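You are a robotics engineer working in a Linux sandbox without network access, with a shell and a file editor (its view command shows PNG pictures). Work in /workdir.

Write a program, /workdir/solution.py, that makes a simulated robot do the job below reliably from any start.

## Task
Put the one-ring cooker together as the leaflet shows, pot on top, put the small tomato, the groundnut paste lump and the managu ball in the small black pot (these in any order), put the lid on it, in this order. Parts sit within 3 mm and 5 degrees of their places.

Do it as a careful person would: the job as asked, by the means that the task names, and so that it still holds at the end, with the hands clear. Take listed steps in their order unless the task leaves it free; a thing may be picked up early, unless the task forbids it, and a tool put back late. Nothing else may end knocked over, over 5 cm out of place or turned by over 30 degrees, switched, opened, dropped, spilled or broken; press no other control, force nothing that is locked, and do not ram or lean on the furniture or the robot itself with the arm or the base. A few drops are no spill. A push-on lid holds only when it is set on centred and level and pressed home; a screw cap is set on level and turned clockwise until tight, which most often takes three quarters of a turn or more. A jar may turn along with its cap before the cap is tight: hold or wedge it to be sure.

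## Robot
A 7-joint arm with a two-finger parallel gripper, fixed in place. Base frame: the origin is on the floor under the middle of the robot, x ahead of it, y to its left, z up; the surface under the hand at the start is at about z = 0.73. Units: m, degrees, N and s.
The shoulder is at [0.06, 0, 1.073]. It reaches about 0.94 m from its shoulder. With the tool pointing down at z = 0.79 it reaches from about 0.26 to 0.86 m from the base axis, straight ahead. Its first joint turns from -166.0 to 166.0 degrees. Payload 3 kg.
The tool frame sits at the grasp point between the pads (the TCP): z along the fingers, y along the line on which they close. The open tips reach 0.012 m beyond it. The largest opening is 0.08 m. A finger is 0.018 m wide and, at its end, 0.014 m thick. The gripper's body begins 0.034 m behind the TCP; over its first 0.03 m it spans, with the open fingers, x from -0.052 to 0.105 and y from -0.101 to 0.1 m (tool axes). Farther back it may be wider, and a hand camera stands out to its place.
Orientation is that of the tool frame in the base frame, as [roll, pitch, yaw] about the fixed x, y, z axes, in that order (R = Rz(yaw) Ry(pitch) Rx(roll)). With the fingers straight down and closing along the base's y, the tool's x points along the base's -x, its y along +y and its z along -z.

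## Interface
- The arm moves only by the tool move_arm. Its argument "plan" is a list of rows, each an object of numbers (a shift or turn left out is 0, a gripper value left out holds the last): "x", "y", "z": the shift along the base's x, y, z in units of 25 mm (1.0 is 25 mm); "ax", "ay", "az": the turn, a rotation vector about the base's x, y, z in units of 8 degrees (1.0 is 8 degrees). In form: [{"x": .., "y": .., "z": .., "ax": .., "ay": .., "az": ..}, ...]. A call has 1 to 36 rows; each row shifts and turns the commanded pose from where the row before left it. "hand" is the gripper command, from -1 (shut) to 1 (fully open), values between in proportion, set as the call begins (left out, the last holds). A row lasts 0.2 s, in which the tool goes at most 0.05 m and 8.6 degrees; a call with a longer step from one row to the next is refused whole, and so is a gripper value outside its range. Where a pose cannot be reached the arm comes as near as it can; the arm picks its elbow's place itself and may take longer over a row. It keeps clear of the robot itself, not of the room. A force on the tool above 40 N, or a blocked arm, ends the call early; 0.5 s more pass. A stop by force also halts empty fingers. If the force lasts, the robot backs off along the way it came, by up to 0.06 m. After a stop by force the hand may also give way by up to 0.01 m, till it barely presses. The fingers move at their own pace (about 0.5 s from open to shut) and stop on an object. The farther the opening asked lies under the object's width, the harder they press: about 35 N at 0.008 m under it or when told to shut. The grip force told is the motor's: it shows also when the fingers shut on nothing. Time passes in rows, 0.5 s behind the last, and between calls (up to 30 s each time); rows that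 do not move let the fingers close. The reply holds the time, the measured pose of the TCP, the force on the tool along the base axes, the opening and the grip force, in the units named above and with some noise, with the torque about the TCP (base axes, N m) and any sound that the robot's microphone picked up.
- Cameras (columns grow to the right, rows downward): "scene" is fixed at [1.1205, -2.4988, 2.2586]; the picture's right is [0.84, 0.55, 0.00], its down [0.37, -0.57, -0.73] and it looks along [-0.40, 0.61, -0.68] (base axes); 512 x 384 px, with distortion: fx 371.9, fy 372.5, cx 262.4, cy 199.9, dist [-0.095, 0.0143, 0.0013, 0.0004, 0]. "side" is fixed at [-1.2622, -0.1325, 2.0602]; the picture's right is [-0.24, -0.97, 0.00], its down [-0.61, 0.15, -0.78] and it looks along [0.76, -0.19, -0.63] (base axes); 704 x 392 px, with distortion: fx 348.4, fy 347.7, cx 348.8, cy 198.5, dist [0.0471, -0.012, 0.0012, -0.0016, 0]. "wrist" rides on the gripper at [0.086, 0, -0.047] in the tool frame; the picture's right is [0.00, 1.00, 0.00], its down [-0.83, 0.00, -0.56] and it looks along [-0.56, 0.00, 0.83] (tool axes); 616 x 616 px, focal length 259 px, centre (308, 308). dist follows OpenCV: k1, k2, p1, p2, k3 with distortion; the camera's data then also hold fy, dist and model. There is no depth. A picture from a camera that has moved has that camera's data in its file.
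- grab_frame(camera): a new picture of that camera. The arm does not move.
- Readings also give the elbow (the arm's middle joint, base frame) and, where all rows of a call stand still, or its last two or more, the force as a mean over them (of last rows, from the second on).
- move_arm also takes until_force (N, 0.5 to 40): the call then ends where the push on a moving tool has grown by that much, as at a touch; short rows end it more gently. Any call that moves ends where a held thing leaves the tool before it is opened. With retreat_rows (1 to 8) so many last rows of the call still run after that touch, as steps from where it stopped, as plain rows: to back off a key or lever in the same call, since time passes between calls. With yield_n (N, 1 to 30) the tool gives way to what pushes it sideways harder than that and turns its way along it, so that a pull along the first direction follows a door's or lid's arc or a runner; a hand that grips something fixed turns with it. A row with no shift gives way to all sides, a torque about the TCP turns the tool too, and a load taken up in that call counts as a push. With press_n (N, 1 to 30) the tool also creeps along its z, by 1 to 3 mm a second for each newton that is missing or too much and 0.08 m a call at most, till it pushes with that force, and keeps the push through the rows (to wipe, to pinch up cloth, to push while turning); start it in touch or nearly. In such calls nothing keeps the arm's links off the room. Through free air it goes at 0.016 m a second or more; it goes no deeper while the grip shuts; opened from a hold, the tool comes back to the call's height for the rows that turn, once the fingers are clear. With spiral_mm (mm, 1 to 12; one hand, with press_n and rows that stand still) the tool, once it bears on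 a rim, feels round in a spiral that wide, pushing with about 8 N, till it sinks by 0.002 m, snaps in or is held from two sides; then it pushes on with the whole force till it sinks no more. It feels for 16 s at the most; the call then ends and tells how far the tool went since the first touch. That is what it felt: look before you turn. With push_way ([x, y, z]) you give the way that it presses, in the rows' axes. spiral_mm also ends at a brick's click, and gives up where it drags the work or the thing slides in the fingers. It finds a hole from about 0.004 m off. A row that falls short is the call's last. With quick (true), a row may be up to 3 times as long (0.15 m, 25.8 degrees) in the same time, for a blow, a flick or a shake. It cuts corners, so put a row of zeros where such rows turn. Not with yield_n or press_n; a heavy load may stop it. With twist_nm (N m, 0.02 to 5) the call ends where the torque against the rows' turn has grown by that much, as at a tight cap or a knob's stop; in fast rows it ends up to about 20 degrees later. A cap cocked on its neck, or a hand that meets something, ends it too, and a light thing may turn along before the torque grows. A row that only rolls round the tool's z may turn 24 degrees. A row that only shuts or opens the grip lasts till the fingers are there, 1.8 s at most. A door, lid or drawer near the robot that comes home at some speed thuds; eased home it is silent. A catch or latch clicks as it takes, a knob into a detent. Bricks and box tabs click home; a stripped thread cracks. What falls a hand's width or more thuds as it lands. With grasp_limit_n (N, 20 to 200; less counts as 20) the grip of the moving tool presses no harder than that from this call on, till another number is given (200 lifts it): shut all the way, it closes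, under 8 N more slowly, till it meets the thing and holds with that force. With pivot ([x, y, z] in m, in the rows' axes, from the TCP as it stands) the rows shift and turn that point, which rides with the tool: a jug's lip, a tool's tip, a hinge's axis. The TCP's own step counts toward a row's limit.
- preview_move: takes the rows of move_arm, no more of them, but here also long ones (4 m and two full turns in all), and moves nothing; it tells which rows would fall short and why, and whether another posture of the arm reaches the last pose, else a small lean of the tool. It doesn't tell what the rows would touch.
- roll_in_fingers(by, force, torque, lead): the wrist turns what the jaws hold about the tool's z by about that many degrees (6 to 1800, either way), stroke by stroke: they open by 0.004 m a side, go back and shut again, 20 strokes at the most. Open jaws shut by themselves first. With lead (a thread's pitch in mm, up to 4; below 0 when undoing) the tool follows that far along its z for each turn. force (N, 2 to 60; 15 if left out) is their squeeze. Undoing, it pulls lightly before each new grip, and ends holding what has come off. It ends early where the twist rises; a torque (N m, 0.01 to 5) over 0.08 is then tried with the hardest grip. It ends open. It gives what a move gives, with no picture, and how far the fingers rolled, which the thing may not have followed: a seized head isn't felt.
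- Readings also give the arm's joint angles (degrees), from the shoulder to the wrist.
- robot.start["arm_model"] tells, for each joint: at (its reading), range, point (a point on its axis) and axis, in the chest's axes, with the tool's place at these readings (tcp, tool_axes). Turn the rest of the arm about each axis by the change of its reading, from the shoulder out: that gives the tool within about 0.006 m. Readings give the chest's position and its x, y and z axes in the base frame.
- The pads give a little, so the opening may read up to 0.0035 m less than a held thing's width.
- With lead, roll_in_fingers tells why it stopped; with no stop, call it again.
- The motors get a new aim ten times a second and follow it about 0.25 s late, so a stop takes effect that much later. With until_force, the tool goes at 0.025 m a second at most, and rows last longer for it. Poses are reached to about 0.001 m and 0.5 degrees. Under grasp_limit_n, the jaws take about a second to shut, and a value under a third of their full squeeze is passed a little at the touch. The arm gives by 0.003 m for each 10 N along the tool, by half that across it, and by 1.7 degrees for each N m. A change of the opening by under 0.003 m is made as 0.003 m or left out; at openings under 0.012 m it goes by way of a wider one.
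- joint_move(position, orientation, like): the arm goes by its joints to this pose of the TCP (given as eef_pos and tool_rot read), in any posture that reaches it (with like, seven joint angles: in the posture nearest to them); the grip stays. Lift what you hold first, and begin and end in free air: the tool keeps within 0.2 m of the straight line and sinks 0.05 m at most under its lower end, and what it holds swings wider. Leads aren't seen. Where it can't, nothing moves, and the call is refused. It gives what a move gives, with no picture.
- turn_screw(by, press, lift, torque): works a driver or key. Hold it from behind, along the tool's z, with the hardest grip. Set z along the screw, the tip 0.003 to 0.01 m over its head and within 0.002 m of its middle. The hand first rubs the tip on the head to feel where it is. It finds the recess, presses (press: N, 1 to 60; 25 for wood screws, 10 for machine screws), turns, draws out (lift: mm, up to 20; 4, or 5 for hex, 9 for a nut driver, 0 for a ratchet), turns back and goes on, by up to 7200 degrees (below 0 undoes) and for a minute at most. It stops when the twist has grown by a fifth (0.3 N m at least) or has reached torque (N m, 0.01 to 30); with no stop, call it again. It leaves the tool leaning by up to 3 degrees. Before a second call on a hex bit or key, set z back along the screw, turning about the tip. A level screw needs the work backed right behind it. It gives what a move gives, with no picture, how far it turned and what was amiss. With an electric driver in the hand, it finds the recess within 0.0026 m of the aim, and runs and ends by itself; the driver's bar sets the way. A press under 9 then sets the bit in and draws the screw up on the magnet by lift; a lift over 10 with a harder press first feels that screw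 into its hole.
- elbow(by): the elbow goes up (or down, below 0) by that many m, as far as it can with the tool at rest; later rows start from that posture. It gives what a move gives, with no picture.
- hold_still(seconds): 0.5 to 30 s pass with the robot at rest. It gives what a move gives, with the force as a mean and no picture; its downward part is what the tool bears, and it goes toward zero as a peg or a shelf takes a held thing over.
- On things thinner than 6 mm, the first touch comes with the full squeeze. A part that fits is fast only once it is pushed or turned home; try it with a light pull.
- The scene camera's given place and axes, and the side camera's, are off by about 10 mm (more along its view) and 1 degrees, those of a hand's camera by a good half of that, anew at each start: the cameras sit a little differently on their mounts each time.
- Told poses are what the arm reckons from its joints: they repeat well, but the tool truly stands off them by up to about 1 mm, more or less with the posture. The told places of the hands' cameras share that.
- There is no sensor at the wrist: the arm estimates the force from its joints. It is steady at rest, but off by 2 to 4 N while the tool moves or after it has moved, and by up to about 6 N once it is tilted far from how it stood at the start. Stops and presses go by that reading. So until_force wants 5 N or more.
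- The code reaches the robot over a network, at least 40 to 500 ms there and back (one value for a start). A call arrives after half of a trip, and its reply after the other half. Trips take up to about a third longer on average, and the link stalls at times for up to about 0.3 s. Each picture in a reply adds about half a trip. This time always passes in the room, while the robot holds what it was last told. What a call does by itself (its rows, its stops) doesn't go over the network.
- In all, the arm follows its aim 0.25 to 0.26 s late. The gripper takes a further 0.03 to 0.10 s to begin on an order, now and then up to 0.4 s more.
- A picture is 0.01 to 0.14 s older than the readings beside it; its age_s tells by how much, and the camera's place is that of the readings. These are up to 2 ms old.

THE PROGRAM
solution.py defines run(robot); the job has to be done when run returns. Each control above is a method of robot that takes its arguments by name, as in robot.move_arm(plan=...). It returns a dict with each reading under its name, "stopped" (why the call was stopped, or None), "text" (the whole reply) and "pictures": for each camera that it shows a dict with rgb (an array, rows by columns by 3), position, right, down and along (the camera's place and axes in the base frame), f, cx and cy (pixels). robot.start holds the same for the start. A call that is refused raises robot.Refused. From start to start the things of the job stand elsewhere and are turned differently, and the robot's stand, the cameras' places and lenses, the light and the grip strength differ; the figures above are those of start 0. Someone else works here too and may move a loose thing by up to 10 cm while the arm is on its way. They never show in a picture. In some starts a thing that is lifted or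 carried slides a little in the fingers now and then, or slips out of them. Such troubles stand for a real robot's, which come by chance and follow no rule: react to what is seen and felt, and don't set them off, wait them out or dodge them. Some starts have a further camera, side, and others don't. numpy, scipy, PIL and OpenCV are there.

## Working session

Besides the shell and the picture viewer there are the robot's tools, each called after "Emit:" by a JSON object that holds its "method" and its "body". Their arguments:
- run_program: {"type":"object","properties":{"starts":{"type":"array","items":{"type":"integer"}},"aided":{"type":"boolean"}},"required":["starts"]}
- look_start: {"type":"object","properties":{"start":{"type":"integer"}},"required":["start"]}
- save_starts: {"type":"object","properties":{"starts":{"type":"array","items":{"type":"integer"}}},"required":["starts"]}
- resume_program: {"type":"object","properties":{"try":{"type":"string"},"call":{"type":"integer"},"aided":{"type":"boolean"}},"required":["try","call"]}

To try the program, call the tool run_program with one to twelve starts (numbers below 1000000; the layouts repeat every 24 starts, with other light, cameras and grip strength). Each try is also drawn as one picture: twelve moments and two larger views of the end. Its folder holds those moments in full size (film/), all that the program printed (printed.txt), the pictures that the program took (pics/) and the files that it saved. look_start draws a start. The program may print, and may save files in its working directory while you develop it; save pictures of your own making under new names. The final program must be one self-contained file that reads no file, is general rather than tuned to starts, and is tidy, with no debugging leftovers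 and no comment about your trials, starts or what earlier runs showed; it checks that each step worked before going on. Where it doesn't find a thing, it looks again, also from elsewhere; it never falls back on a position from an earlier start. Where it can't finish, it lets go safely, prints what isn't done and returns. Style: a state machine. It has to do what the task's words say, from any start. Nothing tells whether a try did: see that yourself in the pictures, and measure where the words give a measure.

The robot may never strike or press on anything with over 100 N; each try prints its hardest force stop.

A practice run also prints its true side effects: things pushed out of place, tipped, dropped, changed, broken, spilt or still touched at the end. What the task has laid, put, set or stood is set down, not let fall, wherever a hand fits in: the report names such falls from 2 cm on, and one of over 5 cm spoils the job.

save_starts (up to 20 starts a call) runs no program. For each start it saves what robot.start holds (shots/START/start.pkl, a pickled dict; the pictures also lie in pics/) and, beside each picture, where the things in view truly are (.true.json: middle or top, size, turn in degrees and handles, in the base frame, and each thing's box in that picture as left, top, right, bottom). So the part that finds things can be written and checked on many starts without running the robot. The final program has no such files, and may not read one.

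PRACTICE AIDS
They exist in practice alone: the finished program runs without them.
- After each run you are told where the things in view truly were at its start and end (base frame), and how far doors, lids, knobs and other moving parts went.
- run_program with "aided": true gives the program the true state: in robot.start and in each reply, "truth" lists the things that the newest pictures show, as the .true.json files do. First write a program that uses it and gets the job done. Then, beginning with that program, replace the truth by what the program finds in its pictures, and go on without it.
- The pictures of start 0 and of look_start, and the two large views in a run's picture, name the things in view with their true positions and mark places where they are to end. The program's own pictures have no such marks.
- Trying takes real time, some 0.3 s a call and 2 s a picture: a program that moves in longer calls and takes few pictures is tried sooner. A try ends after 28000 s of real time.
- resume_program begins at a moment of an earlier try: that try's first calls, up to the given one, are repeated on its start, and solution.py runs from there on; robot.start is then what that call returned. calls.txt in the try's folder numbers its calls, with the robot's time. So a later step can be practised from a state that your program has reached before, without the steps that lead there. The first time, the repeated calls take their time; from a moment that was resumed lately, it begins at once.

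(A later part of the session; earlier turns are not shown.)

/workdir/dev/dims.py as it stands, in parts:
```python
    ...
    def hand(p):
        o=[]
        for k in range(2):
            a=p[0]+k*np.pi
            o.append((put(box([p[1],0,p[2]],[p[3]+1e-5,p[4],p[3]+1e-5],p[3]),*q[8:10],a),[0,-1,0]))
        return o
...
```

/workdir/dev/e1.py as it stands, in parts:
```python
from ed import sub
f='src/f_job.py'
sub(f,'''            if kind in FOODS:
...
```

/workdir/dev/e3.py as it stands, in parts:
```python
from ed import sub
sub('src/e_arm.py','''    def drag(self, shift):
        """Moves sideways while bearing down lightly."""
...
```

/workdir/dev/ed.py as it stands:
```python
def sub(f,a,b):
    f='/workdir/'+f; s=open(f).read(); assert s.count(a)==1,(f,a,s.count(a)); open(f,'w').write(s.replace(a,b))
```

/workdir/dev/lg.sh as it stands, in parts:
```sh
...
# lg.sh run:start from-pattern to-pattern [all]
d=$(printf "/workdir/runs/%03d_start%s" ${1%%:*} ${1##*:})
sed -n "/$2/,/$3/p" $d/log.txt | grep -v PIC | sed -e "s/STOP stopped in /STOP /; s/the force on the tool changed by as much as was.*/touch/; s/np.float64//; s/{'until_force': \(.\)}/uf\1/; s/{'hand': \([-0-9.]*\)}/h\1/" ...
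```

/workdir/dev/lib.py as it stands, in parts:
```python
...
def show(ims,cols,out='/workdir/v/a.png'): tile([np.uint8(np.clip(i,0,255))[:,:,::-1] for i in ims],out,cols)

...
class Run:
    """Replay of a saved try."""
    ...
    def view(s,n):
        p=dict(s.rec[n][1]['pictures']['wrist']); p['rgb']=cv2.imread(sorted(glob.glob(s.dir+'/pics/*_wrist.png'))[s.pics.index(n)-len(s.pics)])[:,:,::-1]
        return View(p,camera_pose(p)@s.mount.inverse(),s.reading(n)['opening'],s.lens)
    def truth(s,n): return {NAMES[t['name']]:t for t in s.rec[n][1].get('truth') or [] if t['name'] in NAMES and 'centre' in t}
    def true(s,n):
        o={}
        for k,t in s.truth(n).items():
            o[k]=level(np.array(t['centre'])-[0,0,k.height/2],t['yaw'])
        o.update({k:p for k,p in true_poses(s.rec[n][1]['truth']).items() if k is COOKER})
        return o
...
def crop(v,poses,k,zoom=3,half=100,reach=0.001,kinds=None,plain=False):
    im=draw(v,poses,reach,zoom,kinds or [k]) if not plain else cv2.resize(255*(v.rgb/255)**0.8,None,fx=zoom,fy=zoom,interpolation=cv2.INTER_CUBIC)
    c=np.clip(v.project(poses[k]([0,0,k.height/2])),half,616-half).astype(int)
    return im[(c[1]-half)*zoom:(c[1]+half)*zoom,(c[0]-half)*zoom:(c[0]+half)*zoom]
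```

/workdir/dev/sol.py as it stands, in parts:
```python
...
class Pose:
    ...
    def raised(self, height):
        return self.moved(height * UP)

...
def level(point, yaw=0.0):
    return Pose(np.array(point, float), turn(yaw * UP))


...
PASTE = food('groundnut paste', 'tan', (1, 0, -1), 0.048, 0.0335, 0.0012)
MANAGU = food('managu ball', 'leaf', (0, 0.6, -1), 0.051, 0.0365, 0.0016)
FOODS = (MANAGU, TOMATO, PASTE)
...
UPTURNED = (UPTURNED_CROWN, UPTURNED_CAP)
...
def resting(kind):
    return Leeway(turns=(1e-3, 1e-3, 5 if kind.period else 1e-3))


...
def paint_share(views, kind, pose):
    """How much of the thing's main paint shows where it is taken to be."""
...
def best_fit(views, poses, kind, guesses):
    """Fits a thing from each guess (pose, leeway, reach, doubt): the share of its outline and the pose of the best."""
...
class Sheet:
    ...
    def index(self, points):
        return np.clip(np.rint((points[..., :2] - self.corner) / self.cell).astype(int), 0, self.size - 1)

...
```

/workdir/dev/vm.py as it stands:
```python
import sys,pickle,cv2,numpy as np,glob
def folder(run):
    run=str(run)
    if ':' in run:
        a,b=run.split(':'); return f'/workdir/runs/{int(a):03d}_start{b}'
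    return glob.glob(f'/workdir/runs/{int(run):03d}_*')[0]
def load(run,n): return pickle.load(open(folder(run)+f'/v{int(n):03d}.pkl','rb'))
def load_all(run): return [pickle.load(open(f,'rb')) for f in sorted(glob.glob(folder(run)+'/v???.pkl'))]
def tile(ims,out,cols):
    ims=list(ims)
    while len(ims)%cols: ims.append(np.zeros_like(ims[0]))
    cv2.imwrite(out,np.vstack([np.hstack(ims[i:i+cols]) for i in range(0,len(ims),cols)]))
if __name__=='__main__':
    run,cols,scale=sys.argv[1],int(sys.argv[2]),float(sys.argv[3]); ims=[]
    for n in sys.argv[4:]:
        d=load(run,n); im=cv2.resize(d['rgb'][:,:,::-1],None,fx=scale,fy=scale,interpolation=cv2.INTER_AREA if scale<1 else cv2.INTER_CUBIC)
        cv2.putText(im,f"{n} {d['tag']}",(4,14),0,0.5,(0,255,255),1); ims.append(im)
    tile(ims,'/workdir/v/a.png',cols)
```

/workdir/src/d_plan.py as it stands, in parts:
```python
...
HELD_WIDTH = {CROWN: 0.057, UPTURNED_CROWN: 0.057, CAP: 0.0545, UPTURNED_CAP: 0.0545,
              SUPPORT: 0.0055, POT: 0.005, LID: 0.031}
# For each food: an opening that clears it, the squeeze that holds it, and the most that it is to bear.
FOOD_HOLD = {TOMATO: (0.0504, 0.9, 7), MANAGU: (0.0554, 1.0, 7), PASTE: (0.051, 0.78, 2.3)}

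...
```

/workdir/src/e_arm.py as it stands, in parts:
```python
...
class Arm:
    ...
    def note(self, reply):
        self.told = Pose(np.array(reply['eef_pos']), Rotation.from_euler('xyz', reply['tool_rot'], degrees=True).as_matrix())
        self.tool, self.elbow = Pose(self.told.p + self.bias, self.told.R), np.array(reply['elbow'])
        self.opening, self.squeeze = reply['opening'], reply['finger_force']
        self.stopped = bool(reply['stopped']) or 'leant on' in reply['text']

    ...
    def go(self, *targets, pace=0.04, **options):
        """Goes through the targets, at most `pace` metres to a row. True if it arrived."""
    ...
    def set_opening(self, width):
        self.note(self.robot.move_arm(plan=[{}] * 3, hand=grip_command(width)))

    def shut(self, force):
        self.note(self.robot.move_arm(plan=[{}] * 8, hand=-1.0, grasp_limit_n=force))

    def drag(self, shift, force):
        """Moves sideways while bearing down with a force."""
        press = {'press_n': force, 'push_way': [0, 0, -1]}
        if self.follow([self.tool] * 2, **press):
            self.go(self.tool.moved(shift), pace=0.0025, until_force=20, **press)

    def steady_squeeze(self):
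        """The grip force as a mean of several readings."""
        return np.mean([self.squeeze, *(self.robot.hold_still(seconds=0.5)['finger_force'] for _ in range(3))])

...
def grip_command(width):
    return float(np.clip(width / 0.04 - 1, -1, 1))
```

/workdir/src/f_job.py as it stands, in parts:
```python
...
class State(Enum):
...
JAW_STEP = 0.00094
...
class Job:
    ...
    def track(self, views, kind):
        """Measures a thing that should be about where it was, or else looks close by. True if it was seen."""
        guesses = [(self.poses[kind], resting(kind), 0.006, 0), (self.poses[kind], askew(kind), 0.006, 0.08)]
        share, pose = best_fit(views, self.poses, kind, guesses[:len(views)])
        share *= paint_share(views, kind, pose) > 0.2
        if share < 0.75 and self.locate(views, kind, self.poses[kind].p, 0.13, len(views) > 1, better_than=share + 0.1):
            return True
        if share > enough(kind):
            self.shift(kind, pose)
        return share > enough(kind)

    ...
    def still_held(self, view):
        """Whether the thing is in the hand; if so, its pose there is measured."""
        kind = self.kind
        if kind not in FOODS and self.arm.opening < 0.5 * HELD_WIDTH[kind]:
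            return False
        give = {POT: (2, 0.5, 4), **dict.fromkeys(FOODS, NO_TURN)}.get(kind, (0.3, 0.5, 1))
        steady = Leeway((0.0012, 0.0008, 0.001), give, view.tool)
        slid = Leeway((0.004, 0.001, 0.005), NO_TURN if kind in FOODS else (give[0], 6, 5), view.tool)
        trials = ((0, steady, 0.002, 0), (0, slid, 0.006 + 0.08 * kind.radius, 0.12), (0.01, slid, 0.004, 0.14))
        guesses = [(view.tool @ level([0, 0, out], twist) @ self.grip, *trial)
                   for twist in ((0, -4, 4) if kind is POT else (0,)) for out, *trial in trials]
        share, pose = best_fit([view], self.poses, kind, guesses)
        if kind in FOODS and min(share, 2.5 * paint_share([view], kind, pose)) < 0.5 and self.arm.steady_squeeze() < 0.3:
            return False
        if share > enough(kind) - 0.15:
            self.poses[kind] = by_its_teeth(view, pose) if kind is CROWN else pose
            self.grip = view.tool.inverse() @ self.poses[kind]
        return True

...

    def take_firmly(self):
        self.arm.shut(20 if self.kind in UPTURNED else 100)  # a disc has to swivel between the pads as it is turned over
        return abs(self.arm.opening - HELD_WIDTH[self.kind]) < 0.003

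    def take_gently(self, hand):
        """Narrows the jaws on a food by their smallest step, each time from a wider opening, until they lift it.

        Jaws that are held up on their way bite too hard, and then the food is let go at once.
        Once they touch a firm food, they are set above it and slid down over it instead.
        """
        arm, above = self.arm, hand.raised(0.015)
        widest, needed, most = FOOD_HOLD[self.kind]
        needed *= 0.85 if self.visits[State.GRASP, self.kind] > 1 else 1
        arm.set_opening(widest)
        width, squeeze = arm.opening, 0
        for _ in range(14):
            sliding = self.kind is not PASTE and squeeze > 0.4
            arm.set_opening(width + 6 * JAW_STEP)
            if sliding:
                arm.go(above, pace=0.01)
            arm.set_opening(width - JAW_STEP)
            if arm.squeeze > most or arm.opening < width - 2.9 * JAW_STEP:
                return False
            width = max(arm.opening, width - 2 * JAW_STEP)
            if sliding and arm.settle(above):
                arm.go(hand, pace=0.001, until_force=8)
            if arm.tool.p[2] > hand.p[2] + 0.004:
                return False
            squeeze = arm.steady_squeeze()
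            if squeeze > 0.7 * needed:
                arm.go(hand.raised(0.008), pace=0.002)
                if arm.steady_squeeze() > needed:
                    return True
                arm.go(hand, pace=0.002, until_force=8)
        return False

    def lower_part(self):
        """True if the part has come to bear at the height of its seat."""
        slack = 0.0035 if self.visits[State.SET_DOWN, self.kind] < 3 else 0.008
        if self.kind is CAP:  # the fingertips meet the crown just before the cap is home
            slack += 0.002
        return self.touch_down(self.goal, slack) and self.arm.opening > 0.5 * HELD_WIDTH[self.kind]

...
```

Emit:
{"method": "resume_program", "body": {"try": "084_start161", "call": 1}}

```text
start 161: the program ran to its end; ended at 9 s after 8 calls; force stops 0; side effects: none; picture: runs/096_start161/film.png
truly, at the start (base frame, m): burner crown middle [0.792, 0.428, 0.74], turned 14.0 degrees; little burner cap middle [0.772, 0.312, 0.737], turned -23.0 degrees; square pan support middle [0.587, 0.348, 0.753], turned 94.0 degrees; small black pot middle [0.455, -0.204, 0.769], turned 101.0 degrees; small tomato middle [0.539, 0.171, 0.757], turned 24.0 degrees; pot top [0.455, -0.204, 0.734], turned 101.0 degrees; groundnut paste lump middle [0.551, 0.012, 0.755], turned -86.0 degrees; managu ball middle [0.545, 0.092, 0.758], turned -86.0 degrees; steel pot lid middle [0.77, -0.206, 0.75], turned 66.0 degrees; prep board middle [0.546, 0.091, 0.734], turned -86.0 degrees; one-ring cooker middle [0.748, 0.08, 0.769], turned -90.0 degrees
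truly, at the end (base frame, m): burner crown middle [0.792, 0.428, 0.74], turned 14.0 degrees; little burner cap middle [0.772, 0.312, 0.737], turned -23.0 degrees; square pan support middle [0.587, 0.348, 0.753], turned 94.0 degrees; small black pot middle [0.455, -0.204, 0.769], turned 101.0 degrees; small tomato middle [0.539, 0.171, 0.757], turned 24.0 degrees; pot top [0.455, -0.204, 0.734], turned 101.0 degrees; groundnut paste lump middle [0.551, 0.012, 0.755], turned -86.0 degrees; managu ball middle [0.545, 0.092, 0.758], turned -86.0 degrees; steel pot lid middle [0.77, -0.206, 0.75], turned 66.0 degrees; prep board middle [0.546, 0.091, 0.734], turned -86.0 degrees
hand a row must be an object with the names that the interface gives
gripper a row must be an object with the names that the interface gives
grip a row must be an object with the names that the interface gives
1.0 0.0799
1.6 0.0759
1.4 0.0601
1.0 0.0561
```

```bash
cd /workdir/dev; cat > e2.py <<'E'
from ed import sub
f='src/f_job.py'
s=open('/workdir/'+f).read()
a=s.index('    def take_firmly(self):'); b=s.index('    def lower_part(self):')
s=s[:a]+'''    def take_firmly(self):
        self.arm.set_opening(HELD_WIDTH[self.kind] + 0.005)
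        self.arm.shut(20 if self.kind in UPTURNED else 100)  # a disc has to swivel between the pads as it is turned over
        return abs(self.arm.opening - HELD_WIDTH[self.kind]) < 0.003

    def take_gently(self, hand):
        """Narrows the jaws on a food step by step, each time from a wider opening, until they lift it.

        Jaws that are held up on their way bite too hard, and then the food is let go at once.
        """
        arm = self.arm
        widest, needed, most = FOOD_HOLD[self.kind]
        needed *= 0.85 if self.visits[State.GRASP, self.kind] > 1 else 1
        arm.set_opening(widest)
        width = arm.opening
        for _ in range(14):
            width -= JAW_STEP
            arm.set_opening(width + 7 * JAW_STEP)
            if self.kind is PASTE:
                arm.set_opening(width)
            else:
                arm.pinch(width)
            if arm.squeeze > most or arm.opening < width - 1.9 * JAW_STEP:
                return False
            if self.kind is PASTE:  # it gives way slowly, and the next step starts from where it has got to
                width = max(arm.opening, width - JAW_STEP)
            if arm.steady_squeeze() > 0.7 * needed:
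                arm.go(hand.raised(0.008), pace=0.002)
                if arm.steady_squeeze() > needed:
                    return True
                arm.go(hand, pace=0.002, until_force=8)
        return False

'''+s[b:]
open('/workdir/'+f,'w').write(s)
sub(f,'''        if kind not in FOODS and self.arm.opening < 0.5 * HELD_WIDTH[kind]:
            return False
        give''','''        if kind not in FOODS and self.arm.squeeze < 8:
            self.arm.shut(20)
        if kind not in FOODS and self.arm.opening < 0.5 * HELD_WIDTH[kind]:
            return False
        give''')
f='src/e_arm.py'
sub(f,'''        self.note(self.robot.move_arm(plan=[{}] * 3, hand=grip_command(width)))

    def shut(self, force):
        self.note(self.robot.move_arm(plan=[{}] * 8, hand=-1.0, grasp_limit_n=force))
''','''        self.note(self.robot.move_arm(plan=[{}] * 3, hand=grip_command(width)))

    def pinch(self, width):
        """Closes to a width by the jaws' least stroke. Less is asked, so that a firm thing does not hold them up."""
        self.set_opening(width + 0.003)
        self.set_opening(self.opening - 0.0022)

    def shut(self, force):
        for _ in range(3):  # a stop by force halts the fingers
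            self.note(self.robot.move_arm(plan=[{}] * 8, hand=-1.0, grasp_limit_n=force))
            if not self.stopped:
                break
''')
sub('src/d_plan.py','TOMATO: (0.0504, 0.9, 7), MANAGU: (0.0554, 1.0, 7)','TOMATO: (0.051, 1.15, 6), MANAGU: (0.0554, 1.15, 6)')
E
python3 e2.py; python3 build.py; ./lg.sh 84:155 "choose managu" "verify managu" | grep -v "^  #" | cut -c1-150 | head -70
```

```text
== choose managu ball -> APPROACH cpu0.0
   plan ([-6.506, 0.446, 0.76, -60.0, 0.0, 0.0], 0.0, None) cpu0.5
   track managu ball True [0.5028, -0.0504, 0.738] y-0.0 t0.0 1.00/71 c0.77 err[-0.2, -0.4, -2.1] dy3.0 tt0
   track managu ball True [0.5027, -0.0508, 0.738] y-0.0 t0.0 0.95/66 c0.69 err[-0.3, -0.8, -2.1] dy3.0 tt0
== approach managu ball -> GRASP cpu1.0
== grasp managu ball -> RECOVER cpu0.1
== recover managu ball -> APPROACH cpu0.0
   plan ([-6.479, 0.445, 0.76, 120.0, 8.0, -0.0], 0.0, None) cpu0.6
   track managu ball True [0.5022, -0.05, 0.738] y-0.0 t0.0 1.00/71 c0.81 err[-0.8, -1.0, -2.1] dy4.0 tt0
   track managu ball True [0.5024, -0.0499, 0.738] y-0.0 t0.0 1.00/68 c0.88 err[-0.6, -0.9, -2.1] dy4.0 tt0
== approach managu ball -> GRASP cpu1.1
== grasp managu ball -> CARRY cpu0.1
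== carry managu ball -> LINE_UP cpu0.5
   held False [0.7457, -0.0377, 0.9096] y-19.9 t8.3 slid [0. 0. 0.] 0.50/34 c0.02 
== line_up managu ball -> LOSS cpu0.3
== loss managu ball -> SEARCH cpu0.0
   locate managu ball True [0.5753, -0.1159, 0.738] y0.0 t0.0 0.87/198 c0.68 err[0.3, 1.1, 8.9] dy1.0 tt152
== search managu ball -> APPROACH cpu1.3
   plan ([-12.677, 0.528, 0.76, 0.0, -0.0, -0.0], 0.7, None) cpu0.5
   track managu ball True [0.5739, -0.1158, 0.738] y0.0 t0.0 0.84/70 c0.85 err[-1.1, 1.2, 8.9] dy1.0 tt152
   locate managu ball False
   track managu ball False [0.5739, -0.1158, 0.738] y0.0 t0.0 0.46/56 c0.85 err[-1.1, 1.2, 8.9] dy1.0 tt152
== approach managu ball -> SEARCH cpu0.9
   locate managu ball True [0.5731, -0.1153, 0.738] y-0.0 t0.0 0.71/140 c0.87 err[-1.9, 1.7, 8.9] dy1.0 tt152
== search managu ball -> APPROACH cpu1.3
   plan ([-12.668, 0.526, 0.76, -0.0, 0.0, -0.0], 0.7, None) cpu0.6
   track managu ball True [0.5733, -0.1156, 0.738] y0.0 t0.0 0.82/67 c0.85 err[-1.7, 1.4, 8.9] dy1.0 tt152
   locate managu ball False
   track managu ball True [0.5738, -0.1158, 0.738] y0.0 t0.0 0.46/56 c0.84 err[-1.2, 1.2, 8.9] dy1.0 tt152
== approach managu ball -> GRASP cpu1.1
== grasp managu ball -> RECOVER cpu0.1
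== recover managu ball -> APPROACH cpu0.0
   plan ([-12.658, 0.527, 0.76, 20.0, 8.0, -0.0], 0.7, None) cpu0.7
   track managu ball True [0.5734, -0.1167, 0.738] y0.0 t0.0 0.96/71 c0.83 err[-1.6, 0.3, 8.9] dy3.0 tt151
   locate managu ball False
   track managu ball True [0.5737, -0.1157, 0.738] y0.0 t0.0 0.61/61 c0.83 err[-1.3, 1.3, 8.9] dy3.0 tt151
== approach managu ball -> GRASP cpu1.3
== grasp managu ball -> RECOVER cpu0.1
== recover managu ball -> APPROACH cpu0.0
   plan ([-12.749, 0.526, 0.76, 40.0, -8.0, -0.0], 3.6, None) cpu0.5
   locate managu ball False
   track managu ball True [0.5748, -0.116, 0.738] y0.0 t0.0 0.61/71 c0.83 err[-0.2, -0.0, 8.9] dy5.0 tt151
   locate managu ball False
   track managu ball False [0.5748, -0.116, 0.738] y0.0 t0.0 0.43/54 c0.83 err[-0.2, -0.0, 8.9] dy5.0 tt151
== approach managu ball -> SEARCH cpu1.1
   locate managu ball True [0.578, -0.1147, 0.73] y-0.0 t0.0 0.67/139 c0.84 err[3.0, 1.3, 0.9] dy5.0 tt151
== search managu ball -> APPROACH cpu1.4
   plan ([-12.488, 0.531, 0.753, -20.0, -0.0, -0.0], 3.6, None) cpu0.6
   track managu ball True [0.578, -0.1168, 0.73] y-0.0 t0.0 0.79/71 c0.85 err[3.0, -0.8, 0.9] dy5.0 tt151
   locate managu ball False
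   track managu ball True [0.5815, -0.1205, 0.73] y-0.0 t0.0 0.48/67 c0.91 err[6.5, -4.5, 0.9] dy5.0 tt151
== approach managu ball -> APPROACH cpu1.2
   plan ([-13.015, 0.535, 0.753, -0.0, -0.0, 0.0], 2.2, None) cpu0.7
   track managu ball True [0.5782, -0.1158, 0.73] y-0.0 t0.0 0.77/71 c0.75 err[3.2, 0.2, 0.9] dy5.0 tt151
== approach managu ball -> APPROACH cpu1.1
   plan ([-12.596, 0.531, 0.753, -20.0, -0.0, 0.0], 3.6, None) cpu0.7
   track managu ball True [0.578, -0.117, 0.73] y-0.0 t0.0 0.79/71 c0.84 err[3.0, -1.0, 0.9] dy5.0 tt151
   locate managu ball False
   track managu ball True [0.5815, -0.1208, 0.73] y-0.0 t0.0 0.46/67 c0.88 err[6.5, -4.8, 0.9] dy5.0 tt151
== approach managu ball -> APPROACH cpu1.3
   plan ([-13.039, 0.535, 0.753, -0.0, -0.0, 0.0], 2.2, None) cpu0.7
   locate managu ball False
   track managu ball True [0.5782, -0.1155, 0.73] y-0.0 t0.0 0.75/71 c0.75 err[3.2, 0.5, 0.9] dy5.0 tt151
== approach managu ball -> APPROACH cpu1.1
   plan ([-12.563, 0.531, 0.753, -20.0, -0.0, 0.0], 3.6, None) cpu0.6
   locate managu ball False
   track managu ball True [0.5778, -0.1172, 0.73] y-0.0 t0.0 0.75/71 c0.84 err[2.8, -1.2, 0.9] dy5.0 tt151
   locate managu ball False
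   track managu ball False [0.5778, -0.1172, 0.73] y-0.0 t0.0 0.38/61 c0.79 err[2.8, -1.2, 0.9] dy5.0 tt151
== approach managu ball -> SEARCH cpu1.2
```

```bash
cd /workdir/dev; cat lib.py; grep -n "PIC\|== loss\|== grasp man" ../runs/084_start155/log.txt | sed -n '/loss/,/grasp managu ball -> CARRY/p' | awk '/PIC/{printf "%s ",$2} /==/{printf "| "}'
```

```text
import sys,glob,json,types,time
sys.path.insert(0,'/workdir/dev')
from vm import *
def source(): return ''.join(open(f).read() for f in sorted(glob.glob('/workdir/src/?_*.py')))
open('/workdir/dev/sol.py','w').write(source())
from sol import *
NAMES={'one-ring cooker':COOKER,'burner crown':CROWN,'little burner cap':CAP,'square pan support':SUPPORT,'small black pot':POT,'steel pot lid':LID,'small tomato':TOMATO,'groundnut paste lump':PASTE,'managu ball':MANAGU}
def tool_of(r): return Pose(np.array(r['eef_pos']),Rotation.from_euler('xyz',r['tool_rot'],degrees=True).as_matrix())
def view_of(d,mount): 
    v=View(d,tool_of(d['reading']),d['reading']['opening'],mount); v.tag=d.get('tag'); return v
def true_poses(T):
    o={}
    for t in (T.values() if isinstance(T,dict) else T):
        k=NAMES.get(t['name'])
        if k and 'centre' in t:
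            p=np.array([*t['centre'][:2],t['foot_top_z'][0]]); yaw=t['yaw']
            if k is COOKER: yaw+=90; p+=0.002*unit(yaw)
            o[k]=level(p,yaw)
    return o
STARTS=[48,49,51,53,57,58,61,62,65,66,67,71]
def survey(s,mount=None):
    mount=mount or Lens()
    return [view_of(d,mount) for d in load_all(f'10:{s}')],true_poses(json.load(open(folder(f'10:{s}')+'/truth.json'))),mount
def show(ims,cols,out='/workdir/v/a.png'): tile([np.uint8(np.clip(i,0,255))[:,:,::-1] for i in ims],out,cols)

def draw(v,poses,reach=0.001,zoom=1,kinds=None):
    im=cv2.resize(255*(v.rgb/255)**0.8,None,fx=zoom,fy=zoom,interpolation=cv2.INTER_CUBIC)
    e=cv2.Canny(np.uint8(cv2.resize(v.clear,None,fx=zoom,fy=zoom)*255),50,100)>0; im[e]=(255,255,0)
    for k in kinds or poses:
        P,n,o,sc=trace(v,k,poses,reach); px=(v.project(P)+0.5)*zoom
        for p,oo,s in zip(px,o,sc):
            x,y=int(p[0]),int(p[1]); im[y:y+2,x:x+2]=(0,255,0) if abs(oo)<2*np.hypot(0.4,k.roughness*s) else (255,0,255)
    return im
def mstr(m): return f"{np.round(m.p*1000,2)} {np.round(Rotation.from_matrix(m.R).as_rotvec(degrees=True),3)}"
KINDS={k.name:k for k in NAMES.values()}
def calibrated(s):
    V,T,L=survey(s); m,P=pickle.load(open('/workdir/dev/cal10.pkl','rb'))[s]
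    L.mount=m; L.calibrated=True
    for v in V: v.mask_hand()
    return V,{KINDS[k]:p for k,p in P.items()},T,L
COL={'table':(0,120,0),'steel':(120,160,255),'black':(40,40,40),'brown':(140,70,0),'white':(255,255,255),'red':(255,0,0),'leaf':(0,255,0),'tan':(255,200,0)}
def classes(v):
    im=sum(v.paints[k][...,None]*np.array(c) for k,c in COL.items()); return im+(1-sum(v.paints.values()))[...,None]*np.array([160,0,160])

class Run:
    """Replay of a saved try."""
    def __init__(s,name):
        s.dir=folder(name); s.rec=pickle.load(open(s.dir+'/rec.pkl','rb'))
        mp,mR,table,s.bias,P,s.bits,s.seen,s.centre=pickle.load(open(s.dir+'/survey.pkl','rb'))
        s.lens=Lens(); s.lens.mount=Pose(mp,mR); s.lens.table=table; s.lens.calibrated=True
        s.poses={KINDS[k]:Pose(*v) for k,v in P.items()}
        d=s.rec[0][1]; s.mount=Pose(CAMERA,tool_of(d).R.T@camera_pose(d['pictures']['wrist']).R)
        s.pics=[i for i,(n,d) in enumerate(s.rec) if n=='grab_frame']
    def reading(s,n): return next(d for _,d in s.rec[n::-1] if 'eef_pos' in d)
    def view(s,n):
        p=dict(s.rec[n][1]['pictures']['wrist']); p['rgb']=cv2.imread(sorted(glob.glob(s.dir+'/pics/*_wrist.png'))[s.pics.index(n)-len(s.pics)])[:,:,::-1]
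        return View(p,camera_pose(p)@s.mount.inverse(),s.reading(n)['opening'],s.lens)
    def truth(s,n): return {NAMES[t['name']]:t for t in s.rec[n][1].get('truth') or [] if t['name'] in NAMES and 'centre' in t}
    def true(s,n):
        o={}
        for k,t in s.truth(n).items():
            o[k]=level(np.array(t['centre'])-[0,0,k.height/2],t['yaw'])
        o.update({k:p for k,p in true_poses(s.rec[n][1]['truth']).items() if k is COOKER})
        return o
    def job(s):
        class Fake: Refused=RuntimeError; start=s.rec[0][1]
        j=Job(Fake()); j.lens=s.lens; j.poses=dict(s.poses); j.clutter=Clutter(s.centre)
        j.clutter.filled=np.unpackbits(s.bits)[:j.clutter.filled.size].reshape(j.clutter.filled.shape)>0; j.clutter.seen=s.seen
        return j
def crop(v,poses,k,zoom=3,half=100,reach=0.001,kinds=None,plain=False):
    im=draw(v,poses,reach,zoom,kinds or [k]) if not plain else cv2.resize(255*(v.rgb/255)**0.8,None,fx=zoom,fy=zoom,interpolation=cv2.INTER_CUBIC)
    c=np.clip(v.project(poses[k]([0,0,k.height/2])),half,616-half).astype(int)
    return im[(c[1]-half)*zoom:(c[1]+half)*zoom,(c[0]-half)*zoom:(c[0]+half)*zoom]
| #208 #210 #212 #215 #217 #219 #221 #223 #225 #227 | #263 #265 | #290 #292 #294 #296 #298 #300 #302 #304 #306 #308 #310 #312 #314 #316 #318 #320 #323 #325 | 
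```

```bash
cd /workdir/dev; cat > t_tumb.py <<'E'
from lib import *
R=Run('84:155'); k=MANAGU; ims=[]
r0=k.roughness
for n in (215,217,263,265,290,292,300,302,306):
    v=R.view(n); T=R.true(n); c=np.array(R.truth(n)[k]['centre']); out=[]
    for z in (0.73,0.738):
      for m in (1,2):
        k.roughness=r0*m; es=[]
        for off in ((0,0),(0.003,0),(-0.003,0.003)):
            P=dict(T); P[k]=level([c[0]+off[0],c[1]+off[1],z])
            sh,p=best_fit([v],P,k,[(P[k],resting(k),0.006,0)]); es.append((np.linalg.norm(p.p[:2]-c[:2])*1000,sh))
        out.append('%.1f/%.2f'%(max(e[0] for e in es),min(e[1] for e in es)))
    k.roughness=r0
    print(n,round(v.tool.p[2],3),*out)
    if n in (215,217,292,302): P[k]=level([*c[:2],0.73]); ims.append(crop(v,P,k,2,80))
show(ims,4); print(R.truth(215)[k])
E
python3 t_tumb.py
```

```text
215 0.861 3.0/0.85 2.9/0.85 1.7/0.83 2.0/0.81
217 0.8 2.8/0.44 3.2/0.46 1.8/0.45 1.8/0.45
263 0.861 3.3/0.96 3.0/0.99 1.9/0.97 2.1/1.00
265 0.8 3.2/0.62 3.7/0.62 1.9/0.55 2.0/0.60
290 0.86 3.7/0.65 3.7/0.67 0.3/0.63 0.4/0.62
292 0.8 5.7/0.48 5.3/0.49 1.0/0.40 0.9/0.44
300 0.852 3.1/0.77 3.0/0.79 2.1/0.76 2.3/0.76
302 0.793 8.1/0.40 6.4/0.62 2.4/0.54 2.6/0.58
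306 0.853 3.2/0.77 3.0/0.79 2.1/0.81 2.1/0.82
{'name': 'managu ball', 'centre': [0.575, -0.117, 0.747], 'size': [0.054, 0.052, 0.04], 'yaw': -46.0, 'tilt': 152, 'foot_top_z': [0.713, 0.782]}
```

View /workdir/v/a.png

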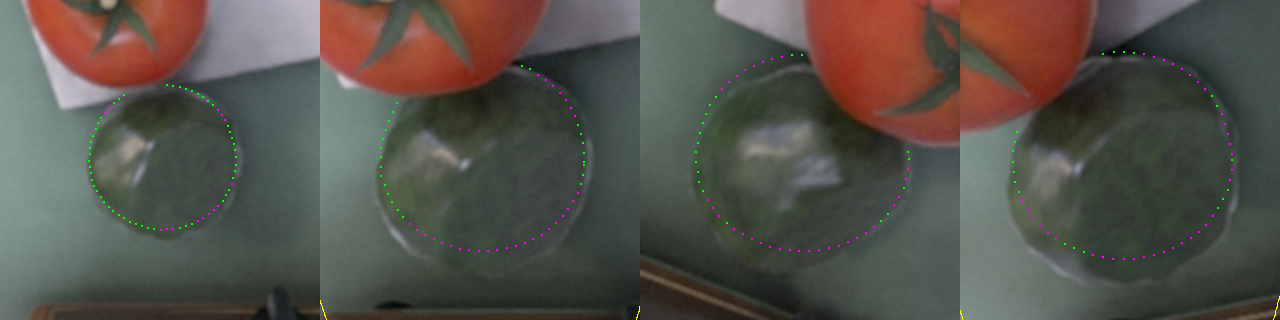

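```bash
cd /workdir/dev; cat > e3.py <<'E'
from ed import sub
f='src/f_job.py'
sub(f,'''        share *= paint_share(views, kind, pose) > 0.2
''','''        share *= paint_share(views, kind, pose) > 0.2
        if kind in FOODS and share < 0.7 and paint_share(views, kind, self.poses[kind]) > 0.7:
            return True  # a food that lies askew fits its outline poorly, but its colour shows that it is there
''')
E
python3 e3.py; python3 build.py
```

```text
(no output)
```

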